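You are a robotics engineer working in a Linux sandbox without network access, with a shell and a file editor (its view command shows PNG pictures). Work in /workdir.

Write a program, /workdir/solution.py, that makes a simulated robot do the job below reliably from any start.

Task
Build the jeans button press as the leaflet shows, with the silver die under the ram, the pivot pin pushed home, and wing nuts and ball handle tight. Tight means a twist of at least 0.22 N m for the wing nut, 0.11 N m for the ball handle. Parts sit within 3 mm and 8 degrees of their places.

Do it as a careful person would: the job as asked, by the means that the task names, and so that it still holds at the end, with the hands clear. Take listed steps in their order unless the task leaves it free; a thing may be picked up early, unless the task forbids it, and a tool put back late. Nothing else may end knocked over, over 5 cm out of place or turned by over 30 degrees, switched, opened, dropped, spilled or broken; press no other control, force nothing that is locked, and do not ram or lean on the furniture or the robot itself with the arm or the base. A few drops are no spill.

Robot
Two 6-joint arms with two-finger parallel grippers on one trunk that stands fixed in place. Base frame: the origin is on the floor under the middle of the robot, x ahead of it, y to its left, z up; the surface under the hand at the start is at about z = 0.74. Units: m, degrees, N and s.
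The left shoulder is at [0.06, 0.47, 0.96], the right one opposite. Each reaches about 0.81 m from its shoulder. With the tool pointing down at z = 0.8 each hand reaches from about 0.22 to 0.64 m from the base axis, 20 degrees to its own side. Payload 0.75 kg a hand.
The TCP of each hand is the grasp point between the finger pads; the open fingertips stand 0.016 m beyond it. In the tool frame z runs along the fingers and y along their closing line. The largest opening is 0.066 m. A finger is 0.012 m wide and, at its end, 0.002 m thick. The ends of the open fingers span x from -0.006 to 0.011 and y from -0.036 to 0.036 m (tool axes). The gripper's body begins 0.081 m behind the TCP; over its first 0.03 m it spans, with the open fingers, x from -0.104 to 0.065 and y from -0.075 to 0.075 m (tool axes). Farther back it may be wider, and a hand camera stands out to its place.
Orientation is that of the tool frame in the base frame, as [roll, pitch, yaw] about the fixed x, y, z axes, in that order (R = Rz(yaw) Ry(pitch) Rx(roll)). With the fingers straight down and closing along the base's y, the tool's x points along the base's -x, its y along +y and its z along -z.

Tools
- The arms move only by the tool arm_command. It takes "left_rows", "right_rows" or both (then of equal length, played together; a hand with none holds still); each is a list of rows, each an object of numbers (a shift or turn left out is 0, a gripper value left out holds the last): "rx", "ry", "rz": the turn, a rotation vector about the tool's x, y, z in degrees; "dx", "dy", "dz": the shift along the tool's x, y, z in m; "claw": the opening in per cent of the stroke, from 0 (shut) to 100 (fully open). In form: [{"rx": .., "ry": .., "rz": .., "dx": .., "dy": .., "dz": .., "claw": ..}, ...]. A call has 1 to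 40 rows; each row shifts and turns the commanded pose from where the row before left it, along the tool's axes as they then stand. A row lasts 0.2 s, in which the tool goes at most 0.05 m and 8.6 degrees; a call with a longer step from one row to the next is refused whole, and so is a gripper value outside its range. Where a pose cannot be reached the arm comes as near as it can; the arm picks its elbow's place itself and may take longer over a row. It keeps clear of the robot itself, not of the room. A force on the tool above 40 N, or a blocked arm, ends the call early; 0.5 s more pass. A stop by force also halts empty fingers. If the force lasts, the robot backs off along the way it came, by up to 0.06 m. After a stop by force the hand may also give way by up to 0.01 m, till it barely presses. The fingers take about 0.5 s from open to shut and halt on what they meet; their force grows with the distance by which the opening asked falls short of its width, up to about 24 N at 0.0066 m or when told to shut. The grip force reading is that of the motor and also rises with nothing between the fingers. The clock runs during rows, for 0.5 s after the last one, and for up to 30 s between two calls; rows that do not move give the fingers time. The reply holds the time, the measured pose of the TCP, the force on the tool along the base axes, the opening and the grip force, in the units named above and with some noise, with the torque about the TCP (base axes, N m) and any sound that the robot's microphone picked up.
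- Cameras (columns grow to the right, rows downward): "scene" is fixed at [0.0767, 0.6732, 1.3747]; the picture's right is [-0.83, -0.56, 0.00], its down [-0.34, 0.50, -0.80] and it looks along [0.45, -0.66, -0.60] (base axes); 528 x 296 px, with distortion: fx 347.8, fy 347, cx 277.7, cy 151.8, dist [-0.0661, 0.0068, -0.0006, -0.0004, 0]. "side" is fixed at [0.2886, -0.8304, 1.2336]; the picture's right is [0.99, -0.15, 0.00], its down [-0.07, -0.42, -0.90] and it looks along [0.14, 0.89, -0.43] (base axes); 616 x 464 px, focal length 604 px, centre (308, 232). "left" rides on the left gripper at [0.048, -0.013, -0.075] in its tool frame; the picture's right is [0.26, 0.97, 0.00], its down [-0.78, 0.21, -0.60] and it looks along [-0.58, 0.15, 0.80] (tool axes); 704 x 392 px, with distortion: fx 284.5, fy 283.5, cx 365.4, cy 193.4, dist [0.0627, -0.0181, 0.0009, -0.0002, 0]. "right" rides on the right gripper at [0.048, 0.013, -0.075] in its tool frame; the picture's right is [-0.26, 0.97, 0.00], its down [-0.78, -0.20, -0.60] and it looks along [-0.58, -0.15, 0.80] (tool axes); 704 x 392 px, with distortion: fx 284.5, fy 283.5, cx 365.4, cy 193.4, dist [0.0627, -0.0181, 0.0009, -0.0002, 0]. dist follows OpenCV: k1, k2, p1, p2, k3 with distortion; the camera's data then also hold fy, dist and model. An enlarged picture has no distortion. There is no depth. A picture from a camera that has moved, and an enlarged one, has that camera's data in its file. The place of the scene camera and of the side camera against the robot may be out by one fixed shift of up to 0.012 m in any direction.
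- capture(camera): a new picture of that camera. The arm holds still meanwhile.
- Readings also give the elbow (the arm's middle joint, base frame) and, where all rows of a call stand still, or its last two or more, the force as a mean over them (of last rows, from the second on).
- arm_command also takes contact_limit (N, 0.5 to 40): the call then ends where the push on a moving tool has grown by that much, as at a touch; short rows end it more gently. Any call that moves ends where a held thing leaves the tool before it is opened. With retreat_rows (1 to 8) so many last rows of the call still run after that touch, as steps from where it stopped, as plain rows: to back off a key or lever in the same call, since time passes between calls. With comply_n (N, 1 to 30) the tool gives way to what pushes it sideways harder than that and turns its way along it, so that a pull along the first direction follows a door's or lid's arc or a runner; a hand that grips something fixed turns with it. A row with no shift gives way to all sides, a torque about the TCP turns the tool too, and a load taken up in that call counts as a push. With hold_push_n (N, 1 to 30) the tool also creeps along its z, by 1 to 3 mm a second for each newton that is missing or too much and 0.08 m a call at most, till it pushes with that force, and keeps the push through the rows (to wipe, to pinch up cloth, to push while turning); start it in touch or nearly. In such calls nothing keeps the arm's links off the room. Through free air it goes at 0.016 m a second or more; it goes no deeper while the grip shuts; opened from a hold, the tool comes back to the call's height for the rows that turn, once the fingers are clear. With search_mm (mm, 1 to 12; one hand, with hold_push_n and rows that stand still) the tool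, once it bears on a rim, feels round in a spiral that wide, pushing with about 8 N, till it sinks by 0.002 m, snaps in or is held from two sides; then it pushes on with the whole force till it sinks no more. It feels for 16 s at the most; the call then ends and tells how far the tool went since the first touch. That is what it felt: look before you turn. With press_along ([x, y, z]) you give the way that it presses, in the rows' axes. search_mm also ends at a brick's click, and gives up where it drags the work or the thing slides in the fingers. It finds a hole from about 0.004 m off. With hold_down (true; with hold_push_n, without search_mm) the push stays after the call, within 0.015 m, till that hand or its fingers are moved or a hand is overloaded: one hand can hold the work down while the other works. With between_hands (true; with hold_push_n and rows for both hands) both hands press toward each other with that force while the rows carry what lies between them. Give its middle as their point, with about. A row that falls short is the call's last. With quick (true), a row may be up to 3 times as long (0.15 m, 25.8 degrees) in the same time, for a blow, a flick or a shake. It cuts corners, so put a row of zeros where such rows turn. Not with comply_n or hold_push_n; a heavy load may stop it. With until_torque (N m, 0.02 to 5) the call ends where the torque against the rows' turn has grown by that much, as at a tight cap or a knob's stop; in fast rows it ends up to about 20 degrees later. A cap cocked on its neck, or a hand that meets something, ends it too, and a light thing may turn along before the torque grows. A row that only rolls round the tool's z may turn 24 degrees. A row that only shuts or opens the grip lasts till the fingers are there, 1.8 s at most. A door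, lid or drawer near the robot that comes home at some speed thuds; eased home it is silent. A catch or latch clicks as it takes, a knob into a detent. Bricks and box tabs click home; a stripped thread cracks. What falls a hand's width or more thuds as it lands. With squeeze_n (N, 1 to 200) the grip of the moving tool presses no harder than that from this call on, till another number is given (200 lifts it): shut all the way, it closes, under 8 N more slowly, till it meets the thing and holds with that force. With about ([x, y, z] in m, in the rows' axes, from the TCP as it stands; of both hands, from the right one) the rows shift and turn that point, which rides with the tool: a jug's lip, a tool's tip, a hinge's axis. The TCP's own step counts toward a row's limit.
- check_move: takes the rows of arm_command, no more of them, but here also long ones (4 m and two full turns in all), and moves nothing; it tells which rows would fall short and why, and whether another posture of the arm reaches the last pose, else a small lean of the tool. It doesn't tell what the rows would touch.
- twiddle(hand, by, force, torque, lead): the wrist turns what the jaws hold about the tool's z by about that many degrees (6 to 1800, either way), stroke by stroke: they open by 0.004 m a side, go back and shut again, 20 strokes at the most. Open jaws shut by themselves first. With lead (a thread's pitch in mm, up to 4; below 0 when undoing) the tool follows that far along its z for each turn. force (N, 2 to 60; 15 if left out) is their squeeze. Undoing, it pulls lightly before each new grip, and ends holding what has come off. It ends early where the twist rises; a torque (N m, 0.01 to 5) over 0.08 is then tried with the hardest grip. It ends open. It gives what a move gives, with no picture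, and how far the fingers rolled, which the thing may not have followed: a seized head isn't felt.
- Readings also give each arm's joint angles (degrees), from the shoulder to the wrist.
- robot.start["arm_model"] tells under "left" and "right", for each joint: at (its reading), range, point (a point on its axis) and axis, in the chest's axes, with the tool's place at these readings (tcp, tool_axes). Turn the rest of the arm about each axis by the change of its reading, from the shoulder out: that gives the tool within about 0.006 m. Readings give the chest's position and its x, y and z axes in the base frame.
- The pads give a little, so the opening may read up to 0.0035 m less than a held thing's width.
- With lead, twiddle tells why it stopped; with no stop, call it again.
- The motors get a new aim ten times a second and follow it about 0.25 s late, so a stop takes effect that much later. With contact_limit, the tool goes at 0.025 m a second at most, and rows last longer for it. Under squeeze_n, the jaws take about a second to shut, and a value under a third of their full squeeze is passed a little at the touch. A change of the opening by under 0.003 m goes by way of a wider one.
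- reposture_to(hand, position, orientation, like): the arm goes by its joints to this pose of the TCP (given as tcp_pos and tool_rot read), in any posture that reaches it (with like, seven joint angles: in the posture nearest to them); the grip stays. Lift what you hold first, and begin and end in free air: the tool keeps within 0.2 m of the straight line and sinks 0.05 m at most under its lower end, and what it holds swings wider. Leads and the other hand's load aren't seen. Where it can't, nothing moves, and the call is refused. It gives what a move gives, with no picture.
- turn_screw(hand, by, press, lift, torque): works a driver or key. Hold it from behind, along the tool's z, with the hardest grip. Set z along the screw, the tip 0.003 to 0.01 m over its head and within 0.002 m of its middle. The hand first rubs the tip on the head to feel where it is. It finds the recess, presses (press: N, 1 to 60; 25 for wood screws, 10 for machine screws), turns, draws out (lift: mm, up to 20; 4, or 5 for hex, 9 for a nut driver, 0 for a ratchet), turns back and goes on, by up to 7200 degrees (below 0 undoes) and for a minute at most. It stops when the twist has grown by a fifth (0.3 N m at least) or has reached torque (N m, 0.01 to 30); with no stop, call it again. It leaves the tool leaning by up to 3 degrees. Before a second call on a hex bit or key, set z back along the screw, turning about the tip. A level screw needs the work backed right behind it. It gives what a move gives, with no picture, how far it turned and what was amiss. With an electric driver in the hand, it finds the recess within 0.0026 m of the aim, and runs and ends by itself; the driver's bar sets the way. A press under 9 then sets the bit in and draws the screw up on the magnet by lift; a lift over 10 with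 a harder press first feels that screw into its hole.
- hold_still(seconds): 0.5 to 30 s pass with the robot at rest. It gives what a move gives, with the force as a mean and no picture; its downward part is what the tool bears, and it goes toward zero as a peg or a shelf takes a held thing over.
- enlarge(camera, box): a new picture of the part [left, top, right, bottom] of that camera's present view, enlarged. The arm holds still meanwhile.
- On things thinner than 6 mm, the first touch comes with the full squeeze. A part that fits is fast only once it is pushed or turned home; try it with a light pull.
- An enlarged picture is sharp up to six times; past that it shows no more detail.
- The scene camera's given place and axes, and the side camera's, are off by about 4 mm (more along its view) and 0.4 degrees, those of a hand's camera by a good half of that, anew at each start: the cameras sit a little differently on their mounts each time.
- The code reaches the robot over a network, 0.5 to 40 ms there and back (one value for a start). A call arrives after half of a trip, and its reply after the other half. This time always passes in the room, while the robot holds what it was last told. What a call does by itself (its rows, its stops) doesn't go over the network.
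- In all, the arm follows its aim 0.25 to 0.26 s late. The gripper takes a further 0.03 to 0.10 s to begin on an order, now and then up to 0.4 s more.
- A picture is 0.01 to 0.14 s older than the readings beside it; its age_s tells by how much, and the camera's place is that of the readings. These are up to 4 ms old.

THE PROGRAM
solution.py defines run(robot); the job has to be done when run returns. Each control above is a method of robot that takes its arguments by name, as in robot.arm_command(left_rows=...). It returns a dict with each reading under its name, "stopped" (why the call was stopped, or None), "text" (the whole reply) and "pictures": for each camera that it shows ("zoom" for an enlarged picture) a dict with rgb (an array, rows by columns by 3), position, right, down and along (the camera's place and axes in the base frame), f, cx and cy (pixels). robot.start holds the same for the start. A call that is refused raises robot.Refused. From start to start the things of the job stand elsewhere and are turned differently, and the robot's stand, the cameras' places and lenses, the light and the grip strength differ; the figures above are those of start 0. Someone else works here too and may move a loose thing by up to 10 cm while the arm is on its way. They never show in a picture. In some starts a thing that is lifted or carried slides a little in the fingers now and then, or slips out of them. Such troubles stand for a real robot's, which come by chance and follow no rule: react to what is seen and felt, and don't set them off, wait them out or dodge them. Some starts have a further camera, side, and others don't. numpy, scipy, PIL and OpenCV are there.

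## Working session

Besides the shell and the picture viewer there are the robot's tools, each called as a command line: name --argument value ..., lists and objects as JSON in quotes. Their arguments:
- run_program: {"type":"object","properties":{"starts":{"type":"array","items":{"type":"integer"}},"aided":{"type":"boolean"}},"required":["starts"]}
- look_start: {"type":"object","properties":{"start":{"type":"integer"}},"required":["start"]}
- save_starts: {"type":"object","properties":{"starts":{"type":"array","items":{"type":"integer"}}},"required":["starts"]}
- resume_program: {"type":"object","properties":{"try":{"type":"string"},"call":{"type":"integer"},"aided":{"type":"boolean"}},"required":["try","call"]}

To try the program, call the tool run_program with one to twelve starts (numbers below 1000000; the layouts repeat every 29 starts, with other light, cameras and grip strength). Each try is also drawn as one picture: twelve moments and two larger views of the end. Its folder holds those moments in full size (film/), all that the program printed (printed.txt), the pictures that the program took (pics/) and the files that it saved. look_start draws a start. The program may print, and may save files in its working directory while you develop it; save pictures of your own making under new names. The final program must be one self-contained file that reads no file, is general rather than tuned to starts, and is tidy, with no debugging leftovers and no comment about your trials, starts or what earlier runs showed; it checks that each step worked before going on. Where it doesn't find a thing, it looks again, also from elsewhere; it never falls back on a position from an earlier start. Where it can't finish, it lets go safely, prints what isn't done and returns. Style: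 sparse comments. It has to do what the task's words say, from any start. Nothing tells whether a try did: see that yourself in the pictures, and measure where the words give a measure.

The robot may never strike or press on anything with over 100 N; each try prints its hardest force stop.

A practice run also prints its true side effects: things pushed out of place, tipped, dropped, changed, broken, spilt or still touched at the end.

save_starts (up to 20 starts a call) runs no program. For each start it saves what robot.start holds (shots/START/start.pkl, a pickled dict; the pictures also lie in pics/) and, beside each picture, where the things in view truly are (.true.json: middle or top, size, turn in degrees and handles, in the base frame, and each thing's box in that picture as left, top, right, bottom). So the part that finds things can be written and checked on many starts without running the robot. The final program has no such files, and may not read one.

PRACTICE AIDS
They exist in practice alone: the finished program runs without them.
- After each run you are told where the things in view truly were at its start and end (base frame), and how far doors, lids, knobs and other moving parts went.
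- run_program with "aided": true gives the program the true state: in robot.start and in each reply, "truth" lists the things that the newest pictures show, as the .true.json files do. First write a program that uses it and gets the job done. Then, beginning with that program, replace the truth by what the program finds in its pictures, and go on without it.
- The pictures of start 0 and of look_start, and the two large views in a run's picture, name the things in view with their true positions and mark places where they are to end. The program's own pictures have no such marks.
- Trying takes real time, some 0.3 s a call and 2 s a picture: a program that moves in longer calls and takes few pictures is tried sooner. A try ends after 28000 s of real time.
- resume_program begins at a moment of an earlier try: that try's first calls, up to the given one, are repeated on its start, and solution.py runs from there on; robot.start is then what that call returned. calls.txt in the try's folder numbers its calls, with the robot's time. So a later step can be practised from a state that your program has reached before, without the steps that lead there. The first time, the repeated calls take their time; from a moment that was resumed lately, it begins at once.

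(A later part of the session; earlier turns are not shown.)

```bash
cd /workdir && cat src/cam.py src/fit.py src/devlog.py exp/full.py
```

```text
class View:
    """A picture with its lens; T takes camera coordinates to the world."""

    def __init__(self, pic):
        self.rgb = np.asarray(pic['rgb'])
        self.h, self.w = self.rgb.shape[:2]
        self.f = np.array([pic['f'], pic.get('fy', pic['f'])], float)
        self.c = np.array([pic['cx'], pic['cy']], float) - 0.5
        self.dist = np.array(pic.get('dist', [0] * 5), float)
        u, _, vt = np.linalg.svd(np.column_stack([pic['right'], pic['down'], pic['along']]))
        self.told = pose(u @ vt, pic['position'])
        self.T = self.told.copy()
        self.blockers, self.grey = [], np.full(3, 110.0)
        self._blurred = {}

    def blurred(self, sigma):
        sigma = round(2 ** (round(2 * math.log2(sigma)) / 2), 2)
        if sigma not in self._blurred:
            self._blurred[sigma] = cv2.GaussianBlur(self.rgb.astype(np.float32), (0, 0), sigma)
        return self._blurred[sigma]

    def _warp(self, n):
        k1, k2, p1, p2, k3 = self.dist
        x, y = n[..., 0], n[..., 1]
        r = np.minimum(x * x + y * y, 2.6)
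        g = 1 + r * (k1 + r * (k2 + r * k3))
        return np.stack([x * g + 2 * p1 * x * y + p2 * (r + 2 * x * x),
                         y * g + p1 * (r + 2 * y * y) + 2 * p2 * x * y], -1)

    def pixels(self, C):
        n = C[..., :2] / np.maximum(C[..., 2:], 1e-4)
        return (self._warp(n) if self.dist.any() else n) * self.f + self.c

    def project(self, P):
        return self.pixels((np.asarray(P, float) - self.T[:3, 3]) @ self.T[:3, :3])

    def normalised(self, px):
        d = (np.asarray(px, float) - self.c) / self.f
        n = d
        for _ in range(8 if self.dist.any() else 0):
            n = n + d - self._warp(n)
        return np.concatenate([n, np.ones_like(n[..., :1])], -1)

    def on_level(self, px, z):
        d = self.normalised(px) @ self.T[:3, :3].T
        return self.T[:3, 3] + d * ((z - self.T[2, 3]) / np.minimum(d[..., 2:], -1e-6))

    def inside(self, px, margin=0):
        return ((px[..., 0] >= margin) & (px[..., 0] <= self.w - 1 - margin)
                & (px[..., 1] >= margin) & (px[..., 1] <= self.h - 1 - margin))


def sample(img, px):
    px = np.asarray(px, np.float32)
    flat = px.reshape(-1, 2)
    pad = -len(flat) % 256
    flat = np.concatenate([flat, np.zeros((pad, 2), np.float32)]).reshape(-1, 256, 2)
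    if not len(flat):
        return np.zeros(px.shape[:-1] + img.shape[2:], img.dtype)
    out = cv2.remap(img, flat, None, cv2.INTER_LINEAR, borderMode=cv2.BORDER_REPLICATE)
    out = out.reshape((-1,) + img.shape[2:])
    return out[:len(out) - pad].reshape(px.shape[:-1] + img.shape[2:])


def grid_marks(view, sigma=1.0):
    """Points on thin pale lines over an even grey ground, and the lines' directions."""
    col = cv2.GaussianBlur(view.rgb.astype(np.float32), (0, 0), sigma)
    g = np.log(col.mean(2) + 8)
    xx, yy = cv2.Sobel(g, -1, 2, 0, ksize=3) / 4, cv2.Sobel(g, -1, 0, 2, ksize=3) / 4
    xy = cv2.Sobel(g, -1, 1, 1, ksize=3) / 4
    strength = np.hypot((xx - yy) / 2, xy) - (xx + yy) / 2
    a, b = cv2.GaussianBlur((yy - xx) / 2, (0, 0), 2), cv2.GaussianBlur(-xy, (0, 0), 2)
    v, u = np.nonzero((strength > 0.008) & (np.hypot(a, b) > 0.0018))
    angle = np.arctan2(b[v, u], a[v, u]) / 2
    n = np.column_stack([np.cos(angle), np.sin(angle)])
    p = np.column_stack([u, v]).astype(float)
    lo, mid, hi = sample(strength, p - n), strength[v, u], sample(strength, p + n)
    keep = (mid > lo) & (mid >= hi) & view.inside(p, 5)
    p, n = p[keep], n[keep]
    p = p + n * (0.5 * (lo - hi) / np.minimum(lo - 2 * mid + hi, -1e-9))[keep, None]
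    one, two, top = sample(col, p - 3.5 * sigma * n), sample(col, p + 3.5 * sigma * n), sample(col, p)
    level = one.mean(1) + 5
    keep = ((np.abs(one - two).max(1) < 0.1 * level) & (np.ptp(one, axis=1) < 0.42 * level)
            & (one[:, 0] < 1.17 * one[:, 2]) & (level > 35) & (level < 215) & (top.mean(1) < 1.6 * level))
    return p[keep], np.column_stack([-n[keep, 1], n[keep, 0]])


def ground_colours(view):
    p, t = grid_marks(view)
    colours = sample(view.blurred(1), p + 3.5 * t[:, ::-1] * (1, -1))
    return colours[colours.mean(1) > 65]


def level_by_grid(view, p, t, R):
    """Turns R till the marks' directions run along the world's x and y."""
    n = np.cross(view.normalised(p), view.normalised(p + t))
    n /= np.linalg.norm(n, axis=1, keepdims=True)
    for width in (0.2, 0.14, 0.1, 0.07, 0.05, 0.04, 0.03, 0.03):
        m = n @ R.T
        axis = (np.abs(m[:, 1]) < np.abs(m[:, 0])).astype(int)
        r = m[np.arange(len(m)), axis]
        J = np.cross(m, np.eye(3)[axis])
        w = 1 / (1 + (r / width) ** 2) ** 2
        R = rot(-np.linalg.solve((J.T * w) @ J + 0.5 * np.eye(3), J.T @ (w * r))) @ R
    return R, 1 - axis, np.abs(r) < 0.09


def grid_residuals(T, rays, across, focal):
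    """Distance in pixels of each mark from the nearest grid line, and its change with the pose."""
    d = rays @ T[:3, :3].T
    hit = T[:3, 3] + d * ((BOARD_Z - T[2, 3]) / np.minimum(d[:, 2:], -1e-3))
    i = np.arange(len(d))
    line = np.round(hit[i, across] / GRID) * GRID
    foot = hit.copy()
    foot[i, across] = line
    arm = foot - T[:3, 3]
    n = np.cross(arm, np.eye(3)[1 - across])
    n /= np.linalg.norm(n, axis=1, keepdims=True)
    dist = np.linalg.norm(arm, axis=1)
    e = d / np.linalg.norm(d, axis=1, keepdims=True)
    r = focal * np.sum(n * e, 1)
    J = focal * np.hstack([n / dist[:, None], np.cross(e, n)])
    spacing = focal * GRID * np.abs(n[i, across]) / dist
    return r, J, spacing


def nudge(T, x):
    return pose(rot(x[3:]) @ T[:3, :3], T[:3, 3] + x[:3])


def fit_grid(view, T, spread=0.1):
    """The camera's pose over the board's grid, up to whole squares, and its information matrix."""
    p, t = grid_marks(view)
    ray = view.normalised(p) @ T[:3, :3].T
    keep = ray[:, 2] < -0.35 * np.linalg.norm(ray, axis=1)
    p, t = p[keep], t[keep]
    if len(p) < 200:
        return None
    R, across, good = level_by_grid(view, p, t, T[:3, :3])
    rays, across = view.normalised(p[good]), across[good]
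    if min(np.sum(across == 0), np.sum(across == 1)) < 60:
        return None
    d = rays @ R.T
    slope = d[:, :2] / -d[:, 2:]
    centre = np.median(slope, 0)
    weight = np.exp(-np.sum((slope - centre) ** 2, 1) / (2 * (0.07 / (T[2, 3] - BOARD_Z)) ** 2))
    heights = (T[2, 3] - BOARD_Z) * np.exp(np.linspace(-spread, spread, 41))
    sums = [np.exp(2j * np.pi / GRID * np.outer(heights, slope[across == k, k])) @ weight[across == k] for k in (0, 1)]
    best = np.argmax(np.abs(sums[0]) + np.abs(sums[1]))
    place = np.array([-np.angle(sums[k][best]) * GRID / (2 * np.pi) for k in (0, 1)])
    T = pose(R, [*place, BOARD_Z + heights[best]])
    apart = np.linalg.norm(slope - centre, axis=1) * heights[best]
    for radius, width in ((0.06, 0.2), (0.08, 0.15), (0.12, 0.12), (0.18, 0.1), (0.3, 0.06), (0.5, 0.04), (0.5, 0.03)):
        r, J, spacing = grid_residuals(T, rays, across, view.f[0])
        scale = np.maximum(width * spacing, 0.4) if radius < 0.3 else np.clip(width * spacing, 0.4, 1.0)
        w = (spacing > 6) / (1 + (r / scale) ** 2) ** 2 / (1 + (apart / radius) ** 6)
        H = (J.T * w) @ J
        T = nudge(T, -np.linalg.solve(H + np.diag([1e3] * 3 + [3e3] * 3), J.T @ (w * r)))
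    r, J, spacing = grid_residuals(T, rays, across, view.f[0])
    near = (np.abs(r) < 0.8) & (spacing > 6)
    if min(np.sum(near & (across == k)) for k in (0, 1)) < 60 or near.sum() < 0.55 * np.sum(spacing > 6):
        return None
    return T, H


def edge_points(view, shape, T, blockers, count):
    """The shape's visible edges: points in the world, their pixels, and unit normals in the picture."""
    eye = view.T[:3, 3]
    P, along = shape.outline(apply(inv(T), eye), count * (8 if shape.radius > 0.06 else 1))
    P, along = apply(T, P), along @ T[:3, :3].T
    px = view.project(P)
    keep = view.inside(px, 3) & ((P - eye) @ view.T[:3, 2] > 0.02)
    keep &= np.diff(np.floor(np.cumsum(keep) * min(1, count / (keep.sum() + 1e-9))), prepend=0) > 0
    for other, place, grow in [(shape, T, -0.0002)] + list(blockers) + view.blockers:
        if keep.any():
            back = inv(place)
            keep[keep] = ~other.hides(apply(back, P[keep]), apply(back, eye), grow)
    P, px = P[keep], px[keep]
    d = view.project(P + along[keep] * 1e-4) - px
    return P, px, d[:, ::-1] * [1, -1] / (np.linalg.norm(d, axis=1, keepdims=True) + 1e-9)


def edges_near(view, px, normal, reach, most=4):
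    """Offsets along each normal at which the picture has an edge, and how clear these edges are."""
    coarse = max(1.0, reach / 14)
    step = 0.7 * coarse
    offsets = np.arange(-int(reach / step) - 2, int(reach / step) + 3) * step
    line = px[:, None] + offsets[:, None] * normal[:, None]
    side = (normal[:, ::-1] * [1, -1])[:, None] * 1.6 * coarse
    img = view.blurred(0.7 * coarse)
    one, two, three = (sample(img, line + k * side) for k in (-1, 0, 1))
    mean = (one + two + three) / 3
    level = np.sqrt(mean[:, 1:-1].mean(2) / 120 + 0.15)
    across = np.linalg.norm(mean[:, 2:] - mean[:, :-2], axis=2) / level
    slant = np.linalg.norm(one - three, axis=2)[:, 1:-1] * (step / 1.6 / coarse) / level
    lo, mid, hi = across[:, :-2], across[:, 1:-1], across[:, 2:]
    clear = mid ** 2 / (mid ** 2 + 12 ** 2 + 12 * slant[:, 1:-1] ** 2) * ((mid > lo) & (mid >= hi))
    where = offsets[2:-2] + step * np.clip(0.5 * (lo - hi) / np.minimum(lo - 2 * mid + hi, -1e-6), -0.5, 0.5)
    clear = clear * view.inside(line[:, 2:-2], 1) * (0.5 + 0.5 * mid / (mid.max(1, keepdims=True) + 1e-6))
    best = np.argsort(-clear, axis=1)[:, :most]
    return np.take_along_axis(where, best, 1), np.take_along_axis(clear, best, 1)


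def leeway(shift, turn, axes=np.eye(3)):
    """Information matrix of a pose known to so many mm and degrees along the given axes."""
    B = np.kron(np.eye(2), axes)
    return B @ np.diag(1 / np.r_[np.broadcast_to(shift, 3) * 1e-3, np.radians(np.broadcast_to(turn, 3))] ** 2) @ B.T


def fit_shape(views, shape, T, prior, reach=0.004, blockers=(), count=260, pivot=None, expected=None):
    """Moves T till the shape's edges lie on those in the pictures.

    Returns the pose, the share of the edges that were found, and how many were in view.
    """
    pivot = shape.middle if pivot is None else np.asarray(pivot, float)
    expected = T if expected is None else expected
    share, total = 0.0, 0
    for span in (reach, reach * 0.6, max(reach * 0.25, 0.0006), 0.0005):
        centre = apply(T, pivot)
        rows = []
        for view in views:
            P, px, normal = edge_points(view, shape, T, blockers, count)
            if len(P) < 4:
                continue
            slope = np.column_stack([np.sum((view.project(P + e * 1e-5) - px) * normal, 1) for e in np.eye(3)]) * 1e5
            width = max(span * view.f[0] / np.linalg.norm(centre - view.T[:3, 3]), 2.0)
            rows.append((np.hstack([slope, np.cross(P - centre, slope)]), *edges_near(view, px, normal, width * 1.3),
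                         np.full(len(P), width), np.full(len(P), max(0.7, 0.00015 * np.linalg.norm(slope, axis=1).mean()))))
        if not rows:
            return T, 0.0, 0
        J, where, clear, width, floor = (np.concatenate(column) for column in zip(*rows))
        off = np.r_[centre - apply(expected, pivot), rotvec(T[:3, :3] @ expected[:3, :3].T)]
        x = np.zeros(6)
        for part in (0.6, 0.5, 0.4, 0.3, 0.25, 0.2):
            sigma = np.maximum(width * part, floor)
            miss = where - (J @ x)[:, None]
            like = clear * np.exp(-0.5 * (miss / sigma[:, None]) ** 2)
            like /= like.sum(1, keepdims=True) + 0.15
            w = like.sum(1) / (2.5 * floor * np.sqrt(sigma / floor)) ** 2
            pull = np.sum(like * miss, 1) / (like.sum(1) + 1e-9)
            x += np.linalg.solve((J.T * w) @ J + prior, J.T @ (w * pull) - prior @ (off + x))
        R = rot(x[3:])
        T = pose(R, centre + x[:3] - R @ centre) @ T
        miss = (where - (J @ x)[:, None]) / (1.6 * floor[:, None])
        share, total = float(np.mean(np.max(np.minimum(clear * 1.6, 1) * np.exp(-0.5 * miss ** 2), 1))), len(J)
    return T, share, total


import pickle as _pk, time as _tm, traceback as _tb
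_LOG = []


def note(*a):
    _LOG.append(f'[{ROBOT.n}] ' + ' '.join(np.array2string(x, precision=1, suppress_small=True, max_line_width=200) if isinstance(x, np.ndarray) else f'{x:.3g}' if isinstance(x, float) else str(x) for x in a))


_STASH = []


def stash(**k):
    _STASH.append(dict(k, n=ROBOT.n))


_seen0 = Arm._seen
def _seen1(self, picture):
    v = _seen0(self, picture); v.n = ROBOT.n
    return v
Arm._seen = _seen1

NAMES = {'press base': 'base', 'press frame': 'frame', 'button die': 'silver die', 'rivet die': 'brass die', 'eyelet die': 'black die', 'return spring': 'spring', 'press ram': 'ram', 'press lever': 'lever', 'pivot pin': 'pin', 'ball handle': 'ball', 'washer': 'washer', 'wing nut': 'wing nut'}


def tell(*kinds):
    """true places relative to the base, in the frame's axes (mm)"""
    b = ROBOT.known.get('press base')
    if not b: return
    for t in ROBOT.truth or []:
        if NAMES.get(t['name']) in kinds and np.abs(np.subtract(t['centre'], b['centre'])[:2] / (.06, .13)).max() < 1:
            d = (np.array(t['centre']) - b['centre']) * 1e3
            d = rot_z(-np.radians(b['yaw'])) @ d - (5, 13, 1)
            note('   TRUE', NAMES[t['name']], d, 'yaw', t['yaw'] - b['yaw'], 'tilt', t.get('tilt'), '| base', np.array(b['centre']) * 1e3, b['yaw'])


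def blame(trouble):
    ROBOT.save(); note('SETBACK', trouble, '' if isinstance(trouble, Setback) else _tb.format_exc()[-900:])


def checkpoint(b, name):
    S = dict(n=ROBOT.n, arms=[{k: v for k, v in a.__dict__.items() if k not in ('robot', 'chain', 'held', 'hold', 'stance')} for a in b.arms],
             held=[a.held and (b.scene.parts.index(a.held[0]), a.held[1], (a.hold.kind, a.hold.grip, a.hold.pitch, a.hold.flip)) for a in b.arms],
             parts=[{k: v for k, v in p.__dict__.items() if k not in ('shape', 'seat', 'failed', 'forks')} for p in [b.scene.board, b.scene.holders, b.scene.base] + b.scene.parts],
             start=ROBOT.start0, known=ROBOT.known)
    _pk.dump(S, open(f'state_{name}.pkl', 'wb')); note('checkpoint', name)


def restore(robot, path):
    S = _pk.load(open(path, 'rb')); now = robot.start
    robot.start = robot.start0 = S['start']; robot.known = S['known']; robot.n = S['n']
    b = Builder(robot)
    for a, d, h in zip(b.arms, S['arms'], S['held']):
        a.__dict__.update(d); a.adopt(np.r_[a.errors, 0, 0][:17]); a.take(now); a.held = h and (b.scene.parts[h[0]], h[1]); a.hold = h and Hold(a, *h[2])
    for p, d in zip([b.scene.board, b.scene.holders, b.scene.base] + b.scene.parts, S['parts']): p.__dict__.update(d)
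    return b


class Overtime(BaseException):
    pass


class Logged:
    limit = 1e9
    def __init__(self, robot):
        self._r = robot; self.start = self.start0 = robot.start; self.Refused = robot.Refused; self.log = []; self.n = 0
        self.log.append((0, 'start', {}, self._slim(robot.start))); self.truth = robot.start.get('truth'); self.clock = 0
        self.known = {t['name']: t for t in self.truth or []}; self.all = list(self.truth or []); self.last = None
    def _slim(self, r):
        o = {k: v for k, v in r.items() if k != 'pictures'}
        o['pictures'] = {k: {a: b for a, b in p.items() if a != 'rgb'} for k, p in r.get('pictures', {}).items()}
        return o
    def __getattr__(self, name):
        f = getattr(self._r, name)
        def call(**kw):
            if self.clock > self.limit:
                self.limit = 1e9
                raise Overtime
            r = f(**kw)
            self.n += 1
            self.log.append((self.n, name, kw, self._slim(r)))
            if 'truth' in r and r.get('pictures'):
                self.truth = r['truth']; self.known.update({t['name']: t for t in self.truth}); self.all += self.truth
            self.clock = r.get('clock', self.clock)
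            if 'left_force' in r: self.last = r
            extra = [l for l in r['text'].split('\n') if l and not l.startswith(('clock', 'left_', 'right_', 'chest', 'left j', 'right j', 'truth'))] if 'clock' in r else []
            if extra or r.get('stopped'): note('   >>', name, r.get('stopped'), ' | '.join(extra)[:400])
            return r
        return call
    def save(self):
        _pk.dump(self.log, open('log.pkl', 'wb')); _pk.dump(_STASH, open('stash.pkl', 'wb')); open('notes.txt', 'w').write('\n'.join(_LOG) + '\n')


def run(robot):
    global ROBOT
    ROBOT = Logged(robot)
    try: main(ROBOT)
    except Exception: note(_tb.format_exc()); print(_tb.format_exc()[-600:])
    finally:
        note('cpu', _tm.process_time(), 'clock', ROBOT.clock); ROBOT.save()


def capped(b, seconds, step, *arguments):
    ROBOT.limit = ROBOT.clock + seconds
    try:
        ok = b.persist(step, *arguments)
    except Overtime:
        ok = False
        note('OVERTIME')
    ROBOT.limit = 1e9
    if not ok:
        note('FAILED', step.__name__)
        try:
            b.let_go()
        except Exception as trouble:
            blame(trouble)
    return ok


def main(robot, b=None, first=0):
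    undone = []
    if b is None:
        b = Builder(robot)
        if not capped(b, 600, b.survey):
            return
        checkpoint(b, 'survey')
        capped(b, 400, b.stage)
    for k, part in list(enumerate(b.scene.parts))[first:]:
        note('=====', part.kind, 'clock', int(ROBOT.clock))
        if ROBOT.clock > 2000:
            undone.append('time')
            break
        if not capped(b, 520 if part.kind in TIGHT else 330, b.mount, part):
            undone.append(part.kind)
            if part.kind in ('frame', 'lever') or part.kind == 'pin' and not part.built:
                break
        checkpoint(b, str(k))
    else:
        note('===== look over', int(ROBOT.clock))
        if not capped(b, 150, b.look_over):
            undone.append('check')
    b.finish()
    note('UNDONE', undone)
    print('undone', undone)
```

```bash
cd /workdir && cat src/find.py src/scene.py
```

```text
TINTS = {'frame': 'green', 'lever': 'red'}
HUES = {'ball': 'dark', 'black die': 'black', 'brass die': 'brass', 'pin': 'brass'}
CORES = {'washer': (0, 0, 1), 'wing nut': (0, 0, 5), 'ram': (0, 0, 80), 'pin': (0, 0, 41), 'ball': (0, 0, 21)}
AREA = (0.22, 0.52)


def over(value, low, high):
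    return np.clip((value - low) / (high - low), 0, 1)


def tints(rgb, grey):
    """How surely each pixel has each of the colours that tell things apart."""
    rgb = rgb.astype(np.float32) / grey
    level = rgb.mean(-1)
    r, g, b = np.moveaxis(rgb, -1, 0) / (level + 0.05)
    red = over(r - g, 0.7, 1.0)
    return {'green': over(np.minimum(g - r, 2 * (g - b)), 0.08, 0.2), 'red': red, 'brass': over(g - b, 0.55, 0.8) * (1 - red),
            'orange': over(r - b, 0.3, 0.7) * (1 - red), 'grey': 1 - over(np.abs(r - b), 0.12, 0.25),
            'black': 1 - over(level, 0.4, 0.55), 'dark': 1 - over(level, 0.65, 0.85)}


def tint_maps(views, tint):
    return [(view, cv2.GaussianBlur(tints(view.rgb, view.grey)[tint], (0, 0), 1.5), (view.rgb.max(2) > 45) & ~covered(view, view.blockers))
            for view in views]


def covered(view, things):
    """The pixels behind which these things lie."""
    mask = np.zeros((view.h, view.w), np.uint8)
    for shape, T, _ in things:
        for solid in shape.solids:
            C = apply(inv(view.T) @ T, solid.corners)
            C = np.vstack([C[:, None] + (C - C[:, None]) * k / 8 for k in range(8)]).reshape(-1, 3) if C[:, 2].min() < 0.01 else C
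            px = view.pixels(C[C[:, 2] >= 0.01])
            if len(px) > 2:
                cv2.fillConvexPoly(mask, cv2.convexHull(np.clip(px, -2e4, 2e4).astype(np.int32)), 1)
    return cv2.dilate(mask, np.ones((9, 9), np.uint8)) > 0


def shown(maps, P):
    """The mean of the maps over the views that show these points, and the number of those views."""
    total, seen = np.zeros(P.shape[:-1]), np.zeros(P.shape[:-1])
    for view, values, valid in maps:
        px = view.project(P)
        u, v = np.moveaxis(np.clip(np.round(px), 0, (view.w - 1, view.h - 1)).astype(int), -1, 0)
        valid = view.inside(px) & valid[v, u]
        total, seen = total + values[v, u] * valid, seen + valid
    return total / (seen + 0.2), seen


def vote(maps, inner, outer, places, yaws):
    """The place and turn at which the inner points show the maps' colour and the outer points do not."""
    shares = np.array([shown(maps, places[:, None] + np.vstack([inner, outer]) @ rot_z(yaw).T)[0] for yaw in yaws])
    score = shares[..., :len(inner)].mean(2) - shares[..., len(inner):].mean(2)
    turn, place = np.unravel_index(score.argmax(), score.shape)
    return places[place], yaws[turn], score.max()


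def border(x, y, z=0.0):
    """Points round a rectangle with these half sides."""
    return np.array([(x * a, y * b, z) for t in np.linspace(-1, 1, 9) for a, b in ((t, 1), (t, -1), (1, t), (-1, t))])


def spot_base(views):
    """Roughly where the base lies."""
    maps = tint_maps(views, 'orange')
    inner, outer = lattice((0, 0), (0.11, 0.044), 0.022, 0.02), np.vstack([border(0.145, 0.075, 0.01), border(0.17, 0.1)])
    place, yaw, score = vote(maps, inner, outer, lattice((0.48, 0), (0.16, 0.3), 0.02), np.radians(range(-180, 0, 30)))
    if score < 0.1:
        raise Setback('the base is not to be seen')
    inner = np.vstack([inner, border(0.122, 0.052, 0.002), border(0.122, 0.052, 0.02)])
    place, yaw, _ = vote(maps, inner, outer, lattice(place, 0.036, 0.004), yaw + np.radians(range(-15, 16, 3)))
    return pose(rot_z(yaw), place)


def find_base(views):
    fits, rough = [], spot_base(views)
    for x, y in ((0, 0), (0, 12), (0, -12), (14, 0), (-14, 0)):
        for turn in (0, math.pi):
            T = fit_shape(views, SHAPES['base'], at(rough, x, y, 0, rot_z(turn)), leeway((8, 8, 0.1), (0.02, 0.02, 4)), 0.01)[0]
            fits.append(fit_shape(views, SHAPES['base'], T, leeway((3, 3, 0.1), (0.02, 0.02, 2)), 0.003))
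        T, share, _ = max(fits, key=lambda fit: fit[1])
        note('base', T[:3, 3] * 1e3, (T - rough)[:3, 3] * 1e3, [round(f[1], 2) for f in fits])
        if share > 0.6:
            break
    if share < 0.42:
        raise Setback('the base is not to be seen')
    return T


def find_board(views, near):
    """The board, whose middle lies on a grid line one way and between two the other way."""
    places = lattice((np.round(near[:2] / GRID) + (0.5, 0)) * GRID, 0.12, GRID)
    return pose(None, vote(tint_maps(views, 'grey'), border(0.2, 0.33), border(0.22, 0.35, TABLE_Z - BOARD_Z), places, [0])[0])


def find_tinted(scene, views, part):
    """The pose of the frame or the lever, found by its colour, or None."""
    maps = tint_maps(views, TINTS[part.kind])
    cells = scene.lattice(scene.board.T[:2, 3], AREA, 0.006) + UP * 0.008
    cells = cells[shown(maps, cells)[0] > 0.65]
    if len(cells) < 8:
        return None
    maps = [entry for entry in maps if entry[0].inside(entry[0].project(cells), -60).any()]
    views = [entry[0] for entry in maps]
    fits, blockers = [], [(other.shape, other.T, -0.0002) for other in scene.things(part)]
    for way in RESTS[part.kind]:
        lying = shifted(scene.rest(part.kind, way, 0, (0, 0), False), -UP * scene.support(np.zeros(3)))
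        skin = apply(lying, part.shape.skin)
        inner, outer = skin[::len(skin) // 50], border(*(np.abs(skin[:, :2]).max(0) + 0.012))
        middle, heading, _ = vote(maps, inner, outer, scene.lattice(np.median(cells, 0), 0.06, 0.012), np.radians(range(0, 360, 12)))
        for turn in (0, math.pi):
            place, yaw, _ = vote(maps, inner, outer, scene.lattice(middle, 0.012, 0.003), heading + turn + np.radians(range(-9, 10, 3)))
            T = scene.rest(part.kind, way, yaw, place)
            for shift, reach in ((5, 0.01), (3, 0.005), (1.5, 0.002)):
                T, share, _ = fit_shape(views, part.shape, T, leeway((shift, shift, 0.6 * shift), 0.5 * shift), reach, blockers, 200)
            fits.append((share * shown(maps, apply(T, part.shape.skin[::9]))[0].mean() ** 2, share, T))
        note(part.kind, way, [np.round(f[:2], 2) * 100 for f in fits[-2:]])
        if max(fit[0] for fit in fits) > 0.5 or max(fit[1] for fit in fits) > 0.68:
            break
    _, share, T = max(fits, key=lambda fit: fit[0])
    return T if share > 0.4 else None


def gradients(view):
    """The picture's colour gradient as a tensor, so that its strength across any direction can be read off."""
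    img = view.blurred(1.0)
    gx, gy = (cv2.Sobel(img, -1, *order, ksize=3) / 8 for order in ((1, 0), (0, 1)))
    return np.dstack([(gx * gx).sum(2), (gx * gy).sum(2), (gy * gy).sum(2)]) / (img.mean(2, keepdims=True) / 120 + 0.15)


def edge_maps(view):
    """For eight directions: how clear an edge runs across that direction at or near each pixel."""
    xx, xy, yy = np.moveaxis(gradients(view), -1, 0)
    maps = []
    for angle in np.arange(8) * math.pi / 8:
        c, s = math.cos(angle), math.sin(angle)
        across = np.maximum(c * c * xx + 2 * c * s * xy + s * s * yy, 0)
        clear = across / (across + 60 + 8 * np.abs(xx + yy - across))
        maps.append(cv2.GaussianBlur(cv2.dilate(clear, np.ones((4, 4), np.uint8)), (0, 0), 1.5))
    return np.array(maps)


def clutter(scene, view):
    """How thickly edges of more than one direction lie that belong to nothing known, and where that can be told."""
    plain = copy.copy(view)
    plain.rgb, plain._blurred = cv2.morphologyEx(view.rgb, cv2.MORPH_OPEN, np.ones((3, 3), np.uint8)), {}
    tensor = gradients(plain)
    power = tensor[..., 0] + tensor[..., 2] + 1e-6
    flat = [scene.board, scene.base, scene.holders] + [scene.frame] * scene.frame.built
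    hidden = covered(view, view.blockers + [(part.shape, part.T, 0) for part in scene.things(*flat)])
    known = hidden.astype(np.uint8)
    for part in flat:
        for u, v in edge_points(view, part.shape, part.T, (), 900)[1].astype(int):
            cv2.circle(known, (u, v), 4, 1, -1)
    weight = over(np.sqrt(power), 4, 11) * (known == 0) / power
    xx, xy, yy = np.moveaxis(cv2.GaussianBlur(tensor * weight[..., None], (0, 0), 9), -1, 0)
    return xx + yy - np.hypot(xx - yy, 2 * xy), ~hidden


def clutter_spots(scene, views, heights):
    """Places at which the views agree that something unknown lies at these heights."""
    maps, spots = [(view, *clutter(scene, view)) for view in views], []
    cells = scene.lattice(scene.board.T[:2, 3], AREA, 0.004)
    for height in heights:
        level = shown(maps, cells + UP * height)[0].reshape(len(np.unique(cells[:, 0])), -1).astype(np.float32)
        peaks = np.flatnonzero((level == cv2.dilate(level, np.ones((7, 7), np.uint8))) & (level > 0.02))
        spots += [(cells[k], height) for k in peaks[np.argsort(-level.flat[peaks])][:24]]
    return spots


class Search:
    """Finds small parts in enlarged pictures: their outlines are tried, in each way they can rest, wherever something lies."""

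    def __init__(self, scene, views):
        self.scene, self.views = scene, views
        self.edges = functools.lru_cache(None)(edge_maps)
        self.colours = {tint: [(view, values, ~covered(view, view.blockers)) for view, values, _ in tint_maps(views, tint)] for tint in set(HUES.values())}

    def facing(self, point):
        """The views that show this point best."""
        things = [(part.shape, part.T, 0) for part in self.scene.things()]
        clear = [view for view in self.views if view.inside(view.project(point), 6) and not any(
            shape.hides(apply(inv(T), [point]), apply(inv(T), view.T[:3, 3]))[0] for shape, T, _ in view.blockers + things)]
        return sorted(clear, key=lambda view: np.linalg.norm(view.T[:3, 3] - point) + 0.1 * (not view.inside(view.project(point), 35)))[:5]

    def colour(self, tint, P, views):
        return shown([entry for entry in self.colours[tint] if entry[0] in views], P)[0].mean()

    def suits(self, kind, T, views):
        """Whether the colours there are those of the part."""
        core = apply(T, np.add(CORES.get(kind, (0, 0, 17)), lattice((0, 0), 3, 3, (-3, 3))) / 1000)
        if kind in HUES:
            return self.colour(HUES[kind], core, views) > 0.42
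        return (self.colour('black', core, views) < 0.75 or kind == 'spring') and (self.colour('brass', core, views) < 0.4 or kind == 'washer')

    def sweep(self, kind, way, spot, views):
        """The best match of the outline near the spot, and its pose."""
        shape, best = SHAPES[kind], (0, None)
        span = 0 if max(way) % 180 == 0 and kind != 'wing nut' else math.pi * (1 if max(way) % 180 == 0 or kind == 'spring' else 2)
        lying = self.scene.rest(kind, way, 0, spot, False)
        half = np.maximum(np.ptp(apply(lying, shape.corners), axis=0)[:2] / 2 + 0.002, 0.012)
        shifts = lattice((0, 0), half, 0.0025, 0)
        for yaw in np.arange(0, span + 1e-6, 0.0042 / half.max()):
            T, moves, total, count = turned(lying, spot, UP * yaw), shifts @ rot_z(yaw).T, 0, 25
            moves[:, 2] = self.scene.support(spot + moves) - spot[2]
            for view in views:
                P, _, normal = edge_points(view, shape, T, (), 50)
                px = np.clip(np.round(view.project(P + moves[:, None])), 0, (view.w - 1, view.h - 1)).astype(int)
                sector = np.round(np.arctan2(normal[:, 1], normal[:, 0]) * 8 / math.pi).astype(int) % 8
                total, count = total + self.edges(view)[sector, px[..., 1], px[..., 0]].sum(1), count + len(P)
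            if total.max() / count > best[0]:
                best = total.max() / count, shifted(T, moves[total.argmax()])
        return best

    def rate(self, kind, T):
        """Fits a part there; returns how much speaks for it, and its pose."""
        shape = SHAPES[kind]
        centre = apply(T, shape.middle)
        views = self.facing(centre + UP * 0.004)
        blockers = [(part.shape, part.T, 0.001 if part.shape.radius < 0.06 else -0.0002) for part in self.scene.things()]
        if not views or any(other.gap(apply(inv(U) @ T, shape.skin)).min() < -0.002 for other, U, _ in blockers):
            return -1, T
        tilt = 1.5 if kind in ('ram', 'pin') else 0.5
        T, share, count = fit_shape(views, shape, T, leeway((2, 2, 0.5), (tilt, tilt, 8)), 0.003, blockers, 120)
        chance = 0.25 if kind == 'spring' else 0.3
        return (share * count / (count + 20) - chance) * shape.radius ** 0.3 * 3 if self.suits(kind, T, views) else -1, T

    def matches(self, spot, height, kinds):
        """What may lie at this spot, or stand there with its top at that height."""
        views, near = self.facing(spot + UP * height)[:3], lattice(spot, 0.012, 0.004, spot[2] + height)
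        tinted = {tint: self.colour(tint, near, views) > 0.04 for tint in self.colours}
        found = [(*self.sweep(kind, way, spot, views), kind) for kind in kinds for way in RESTS[kind]
                 if views and tinted.get(HUES.get(kind), True) and (height < 0.05 or kind == 'ram' and way[1] != 86)]
        found = sorted((m for m in found if m[0] > 0.25 and self.suits(m[2], m[1], views)), key=lambda m: -m[0])
        stash(spot=(spot, height, 0, [(m[2], m[0]) for m in found]))
        return [(*self.rate(kind, T), kind) for _, T, kind in found[:6]]

    def find(self, parts):
        """Gives as many of these parts as can be found their poses, the surest first; returns the spots left unexplained."""
        options, tried, spots = [], [], []
        for heights, least in (((0.008,), 0.27), ((0.008, 0.08), 0.22), ((0.008, 0.08), 0.14)):
            kinds = {part.kind for part in parts if part.T is None}
            spots = clutter_spots(self.scene, self.views, heights) if kinds else []
            for spot, height in spots:
                if all(np.linalg.norm(spot + UP * height - other) > 0.006 for other in tried):
                    tried.append(spot + UP * height)
                    options += self.matches(spot, height, kinds)
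            while max([0] + [option[0] for option in options]) > least:
                options.sort(key=lambda option: option[0])
                before, T, kind = options.pop()
                part = next((part for part in parts if part.kind == kind and part.T is None), None)
                score, T = self.rate(kind, T) if part else (0, T)
                if score < before - 0.03:
                    options.append((score, T, kind))
                    continue
                centre = apply(T, part.shape.middle)
                rival = max([0] + [value for value, U, other in options if np.linalg.norm(apply(U, SHAPES[other].middle) - centre) < 0.025
                                   and (other != kind or abs(U[2, 2] - T[2, 2]) > 0.3 and kind != 'spring')])
                part.doubtful = score < max(0.2, rival + 0.05) or len(self.facing(centre + UP * 0.004)) < 2
                part.T = T
                note('found', kind, part.centre * 1e3, round(float(T[2, 2]), 2), score, 'rival', rival, 'DOUBT' * bool(part.doubtful))
        if all(part.T is not None for part in parts):
            return []
        return [spot for spot, _ in clutter_spots(self.scene, self.views, (0.008,))[:4]]


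def fit_pin(view, P, blockers):
    """The pose of the pin that sticks in the fork, where it may droop, and the share of its edges found; P is its pose when home."""
    maps, shape = [(view, values, ~covered(view, view.blockers)) for _, values, _ in tint_maps([view], 'brass')], SHAPES['pin']
    head, beyond = (lattice((0, 0), 0.005, 0.005, heights) for heights in ((0.033, 0.038, 0.043, 0.048), (0.06, 0.064)))
    mouth, poses = apply(P, (0, 0, 0.031)), []
    for short, droop, yaw in itertools.product(range(0, 28, 2), (0, 5, 10), (0, -7, 7)):
        if max(droop, abs(yaw)) <= 2 + short / 2:
            poses.append(turned(at(P, 0, 0, short), mouth, (np.cross(UP, P[:3, 2]) * droop + UP * yaw) * DEG))
    poses.sort(key=lambda T: shown(maps, apply(T, beyond))[0].mean() / 2 - shown(maps, apply(T, head))[0].mean())
    prior, fits = leeway((1.5, 1.5, 3), (3, 3, 10), P[:3, :3]), []
    for T, spin in itertools.product(poses[:12], range(0, 60, 15)):
        T, share, count = fit_shape([view], shape, T @ pose(rot_z(spin * DEG)), prior, 0.003, blockers, 160, (0, 0, 0.041))
        fits.append((share * count / (count + 10) * over(shown(maps, apply(T, head))[0].mean(), 0.1, 0.4), T))
    return max(fits, key=lambda fit: fit[0])[::-1]


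X, Y, Z = (1, 0, 0), (0, 1, 0), (0, 0, 1)
# Where a part is gripped: centre, closing axis, width, how far the fingertips reach past the centre (mm), and a price.
GRIPS = {
    'frame': [((28, 0, 134), X, 27.4, 13, 0), ((22, 0, 134), Y, 26, 13, 0.4)],
    'washer': [((0, 0, 1), Y, 18, 3.5, 0), ((0, 0, 1), Y, 18, 0.5, 3)],
    'wing nut': [((0, 0, 12.5), X, 33.6, 5, 0), ((0, 0, 7), Y, 14, 3, 0), ((0, 0, 7), (1, 2, 0), 14, 3, 2), ((0, 0, 7), (-1, 2, 0), 14, 3, 2)],
    'silver die': [((0, 0, 19.5), Y, 22, 5, 0)],
    'brass die': [((0, 0, 19.5), Y, 18, 5, 0)],
    'black die': [((0, 0, 19.5), Y, 18, 5, 0)],
    'spring': [((0, 0, 17), Y, 18.4, 5, 0)],
    'ram': [((0, 0, 80), Y, 22, 6, 0)],
    'lever': [((10, 0, 12), Y, 11.6, 5.5, 0), ((10, 0, 9.3), Z, 18.6, 3, 1)],
    'pin': [((0, 0, 41), Y, 17, 4.5, 0)],
    'ball': [((0, 0, 21.5), Y, 32, 7, 0)],
}
# The ways a part can rest on the table, as turns about its x and y (degrees).
RESTS = {
    'frame': [(0, 0), (85, 0), (-85, 0)],
    'washer': [(0, 0)],
    'wing nut': [(0, 0), (121, 0), (180, 0)],
    'silver die': [(0, 0), (0, 90), (0, 180)],
    'brass die': [(0, 0), (0, 90), (0, 180)],
    'black die': [(0, 0), (0, 90), (0, 180)],
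    'spring': [(0, 0), (0, 90)],
    'ram': [(0, 0), (0, 86), (0, 180)],
    'lever': [(0, 0), (90, 0), (-90, 0)],
    'pin': [(90, 0), (180, 0)],
    'ball': [(0, 0), (0, 69), (0, 180)],
}
# The ways a part may be put down between two grips, and their prices.
PAUSES = {
    'frame': [((0, 0), 0)], 'washer': [((0, 0), 3)], 'wing nut': [((0, 0), 0), ((121, 0), 3), ((22, 0), 2)],
    'silver die': [((0, 0), 1), ((0, 90), 1)], 'brass die': [((0, 0), 1), ((0, 90), 1)], 'black die': [((0, 0), 1), ((0, 90), 1)],
    'spring': [((0, 0), 0), ((0, 90), 2)], 'ram': [((0, 86), 0)], 'lever': [((0, 0), 0), ((90, 0), 2), ((-90, 0), 2)],
    'pin': [((90, 0), 0)], 'ball': [((0, 0), 0), ((0, 69), 3)],
}
# Patches of the board (cm from its middle), in each of which the freest spot is a place to put things down.
CELLS = (((-17, -14, -11), (-8, -4, 0, 4), (7, 9, 11), (13, 15)),
         ((-29, -26, -23), (-20, -17, -14), (-11, -8, -5), (-2, 0, 2), (5, 8, 11), (14, 17, 20), (23, 26, 29)))
SPINS = {'frame': 1, 'lever': 1, 'wing nut': 2}
LIFT = 0.03


def lattice(centre, half, step, z=BOARD_Z):
    xs, ys = (np.arange(-h, h + step / 2, step) + c for c, h in zip(centre, np.broadcast_to(half, 2)))
    return np.stack(np.meshgrid(xs, ys, z, indexing='ij'), -1).reshape(-1, 3)


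class Part:
    def __init__(self, kind, T=None):
        self.kind, self.shape, self.T = kind, SHAPES[kind], T
        self.built = self.doubtful = False
        self.seat, self.failed, self.forks, self.turns = None, [], [], 0.0

    @property
    def centre(self):
        return apply(self.T, self.shape.middle)


class Scene:
    def __init__(self):
        self.board, self.holders, self.base = Part('board'), Part('holders'), Part('base')
        self.parts = [Part(kind) for kind in ('frame', 'washer', 'washer', 'wing nut', 'wing nut', 'silver die', 'brass die',
                                              'black die', 'spring', 'ram', 'lever', 'pin', 'ball')]
        self.frame, self.lever = self.parts[0], self.parts[10]

    def things(self, *but):
        return [p for p in [self.holders, self.base] + self.parts if p.T is not None and p not in but]

    def points(self, *but):
        """Points all over the things; till the frame is found, also wherever its top may be."""
        P = np.vstack([apply(p.T, p.shape.skin) for p in self.things(*but)])
        if self.frame.T is None:
            P = np.vstack([P, lattice(self.board.T[:2, 3], (0.2, 0.46), 0.02, BOARD_Z + 0.17)])
        return P[P[:, 2] > BOARD_Z + 0.001]

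    def move(self, target, T):
        """Gives a thing a new pose, and takes along what is built on it."""
        change, target.T = T @ inv(target.T), T
        for part in self.parts:
            if part.built and part.seat.target is target:
                self.move(part, change @ part.T)

    def hidden(self, point, eye):
        return any(p.shape.hides(apply(inv(p.T), [point]), apply(inv(p.T), eye))[0] for p in self.things())

    def level(self, P, rim=0.0):
        on_board = np.all(np.abs(P[..., :2] - self.board.T[:2, 3]) < np.add((0.21, 0.34), rim), -1)
        return np.where(on_board, BOARD_Z, TABLE_Z)

    def support(self, P):
        """The height of what a thing at these places would lie on."""
        z = self.level(P)
        for part in [self.holders, self.base] + [self.frame] * self.frame.built:
            local = np.abs(apply(inv(part.T), P)[..., None, :2] - part.shape.decks[:, :2]) < part.shape.decks[:, 2:4]
            z = np.maximum(z, (local.all(-1) * (part.T[2, 3] + part.shape.decks[:, 4])).max(-1))
        return z

    def lattice(self, centre, half, step):
        places = lattice(centre, half, step)
        places[:, 2] = self.support(places)
        return places

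    def room(self, P):
        """The least gap between these points and the table, the leaflet behind the board, and the robot's stand."""
        leaflet = self.board.T[0, 3] + 0.222 + 0.45 * (P[:, 2] - TABLE_Z) - P[:, 0]
        return min((P[:, 2] - self.level(P, 0.002)).min(), leaflet.min(), np.maximum(P[:, 0] - 0.205, P[:, 2] - 0.86).min())

    def rest(self, kind, way, yaw, place, lean=True):
        """The pose of a part that rests with its middle over this place; over an edge it leans."""
        shape, R = SHAPES[kind], rot_z(yaw) @ rot(np.radians([*way, 0]))
        x, y = np.asarray(place)[:2] - (R @ shape.middle)[:2]
        T = pose(R, [x, y, self.support(np.r_[place[:2], BOARD_Z]) - (shape.corners @ R[2]).min()])
        if lean and kind in MASS:
            P, centre = apply(T, shape.skin), apply(T, MASS[kind][1])
            P = P[P[:, 2] < P[:, 2].min() + 0.001]
            if np.ptp(self.support(P)) > 0.001:
                A = np.column_stack([np.ones(len(P)), np.cross(P - centre, UP)[:, :2]])
                rise, a, b = linprog([1, 0, 0], -A, P[:, 2] - self.support(P), bounds=[(None, None), (-0.2, 0.2), (-0.2, 0.2)]).x
                T = shifted(turned(T, np.r_[centre[:2], P[:, 2].min()], (a, b, 0)), UP * rise)
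        return T


class Space:
    """The free room for one arm, among the given points."""

    def __init__(self, scene, arm, points):
        self.scene, self.arm, self.points = scene, arm, points
        self.high = points[points[:, 2] > 0.82]
        self.palm = palm(-arm.sign)

    def gap(self, T, opening, held=None):
        local = apply(inv(T), self.points)
        local = local[(np.abs(local - (-0.02, 0, -0.11)) < (0.115, 0.1, 0.155)).all(1)]
        gap = 0.025
        for shape, spare, near in ((fingers(round(opening * 1000)), 0, (local[:, 2] > -0.1) & (np.abs(local[:, 0]) < 0.055)),
                                   (self.palm, 0.005, local[:, 2] < -0.045)):
            gap = min(gap, self.scene.room(apply(T, shape.corners)) - spare)
            if near.any():
                gap = min(gap, shape.gap(local[near]).min() - spare)
        if held is not None:
            gap = min(gap, self.gap_of(held[0], T @ held[1]))
        return gap

    def gap_of(self, shape, T, table=True):
        local = apply(inv(T), self.points)
        local = local[np.abs(local - shape.middle).max(1) < shape.radius + 0.02]
        return min(self.scene.room(apply(T, shape.corners)) if table else 1, shape.gap(local).min() if len(local) else 1)

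    def forearm(self, q):
        elbow, wrist = apply(self.arm.stand, self.arm.chain.frames(q)[2][2:4])
        if not len(self.high):
            return 1.0
        share = np.clip((self.high - elbow) @ (wrist - elbow) / 0.09, 0, 1)
        return np.linalg.norm(self.high - elbow - share[:, None] * (wrist - elbow), axis=1).min() - 0.045

    def route(self, start, goal, opening, held=None, margin=0.018):
        """Joint waypoints that keep clear of everything, or None."""
        arm = self.arm

        def gap(q):
            return min(self.gap(arm.fk(q), opening, held), self.forearm(q))

        ends = [(arm.fk(q), min(gap(q), 0.004) - 0.0015) for q in (start, goal)]

        def free(q):
            T = arm.fk(q)
            need = min([margin] + [least + 7 * margin * np.linalg.norm(T[:3, 3] - E[:3, 3]) for E, least in ends])
            return T[0, 3] > 0.17 and T[1, 3] * arm.sign > -0.36 and gap(q) >= need

        def clear(a, b):
            count = 2 + int(np.abs(b - a) @ (0.7, 0.7, 0.5, 0.25, 0.25, 0.12) / 0.012)
            return all(free(a + (b - a) * k / count) for k in sorted(range(1, count + 1), key=lambda k: -(k & -k)))

        def exits(q):
            T, found = arm.fk(q), []
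            ways = [UP, -T[:3, 2]] + [unit(v * (1, 1, 0)) for v in (-T[:3, 2], T[:3, 3] - self.scene.base.centre)]
            for far, way in [(0, UP)] + list(itertools.product((0.04, 0.09), ways)):
                out = arm.ik(shifted(T, way * far), q)
                if out is None or np.abs(out - q).max() > 0.7 or (far and not clear(q, out)):
                    continue
                path = [out] if far else []
                found.append((far, path))
                for k in range(1, 5):
                    higher = out - np.radians([0, 7, 0, 0, 0, 0])
                    if not clear(out, higher):
                        break
                    out = higher
                    found.append((far + 0.06 * k + 0.01, path + [out]))
            return found

        if clear(start, goal):
            return [goal]
        pairs = sorted(itertools.product(exits(start), exits(goal)), key=lambda p: p[0][0] + p[1][0])
        for (_, out), (_, home) in pairs[:60] + pairs[60::5]:
            if clear((out or [start])[-1], (home or [goal])[-1]):
                return out + home[::-1] + [goal]
        return self.route(start, goal, opening, held, margin / 2) if margin > 0.005 else None

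    def carry(self, start, goal, hold, G):
        """Joint waypoints that bear the frame upright and spare the shoulder, or None."""
        arm, held = self.arm, ('frame', G)
        A, B = arm.fk(start), arm.fk(goal)
        M = B[:3, :3] @ A[:3, :3].T
        yaw = math.atan2(M[1, 0] - M[0, 1], M[0, 0] + M[1, 1])
        ends = [(T, min(self.gap(T, hold.width, (SHAPES['frame'], G)), 0.004) - 0.002) for T in (A, B)]

        def follow(lift, turn):
            up = np.array([0, 0, -lift * DEG])
            limbs, path = [start[:3], start[:3] + up, goal[:3] + up, goal[:3]], [start]
            for leg in range(3):
                count = 1 + int(max(np.abs(limbs[leg + 1] - limbs[leg]).max() / 0.03, (leg == 1) * abs(turn) / 0.07))
                for share in np.arange(1, count + 1) / count:
                    done = np.clip(leg - 1 + share, 0, 1)
                    R = rot_z(turn * done) @ between(A, pose(rot_z(-yaw)) @ B, done)[:3, :3]
                    q = arm.turned_to(limbs[leg] + (limbs[leg + 1] - limbs[leg]) * share, R, path[-1])
                    if q is None or np.abs(q - path[-1]).max() > 0.35:
                        return None
                    if q[1] < min(start[1] - 0.005, path[-1][1] - 1e-6) and arm.toil(q, held) > 0.97:
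                        return None
                    path.append(q)
            return path[1:] if np.abs(path[-1] - goal).max() < 0.01 else None

        def free(q, margin):
            T = arm.fk(q)
            need = min([margin] + [least + 12 * margin * np.linalg.norm(T[:3, 3] - E[:3, 3]) for E, least in ends])
            return min(self.gap(T, hold.width, (SHAPES['frame'], G)), self.forearm(q)) >= need

        paths = [follow(lift, turn) for lift in (0, 4, 8, 12, 17, 23) for turn in (yaw, yaw - math.copysign(2 * math.pi, yaw))]
        return next((path for margin in (0.024, 0.012) for path in paths[2:] + paths[:2] if path and all(free(q, margin) for q in path)), None)
```

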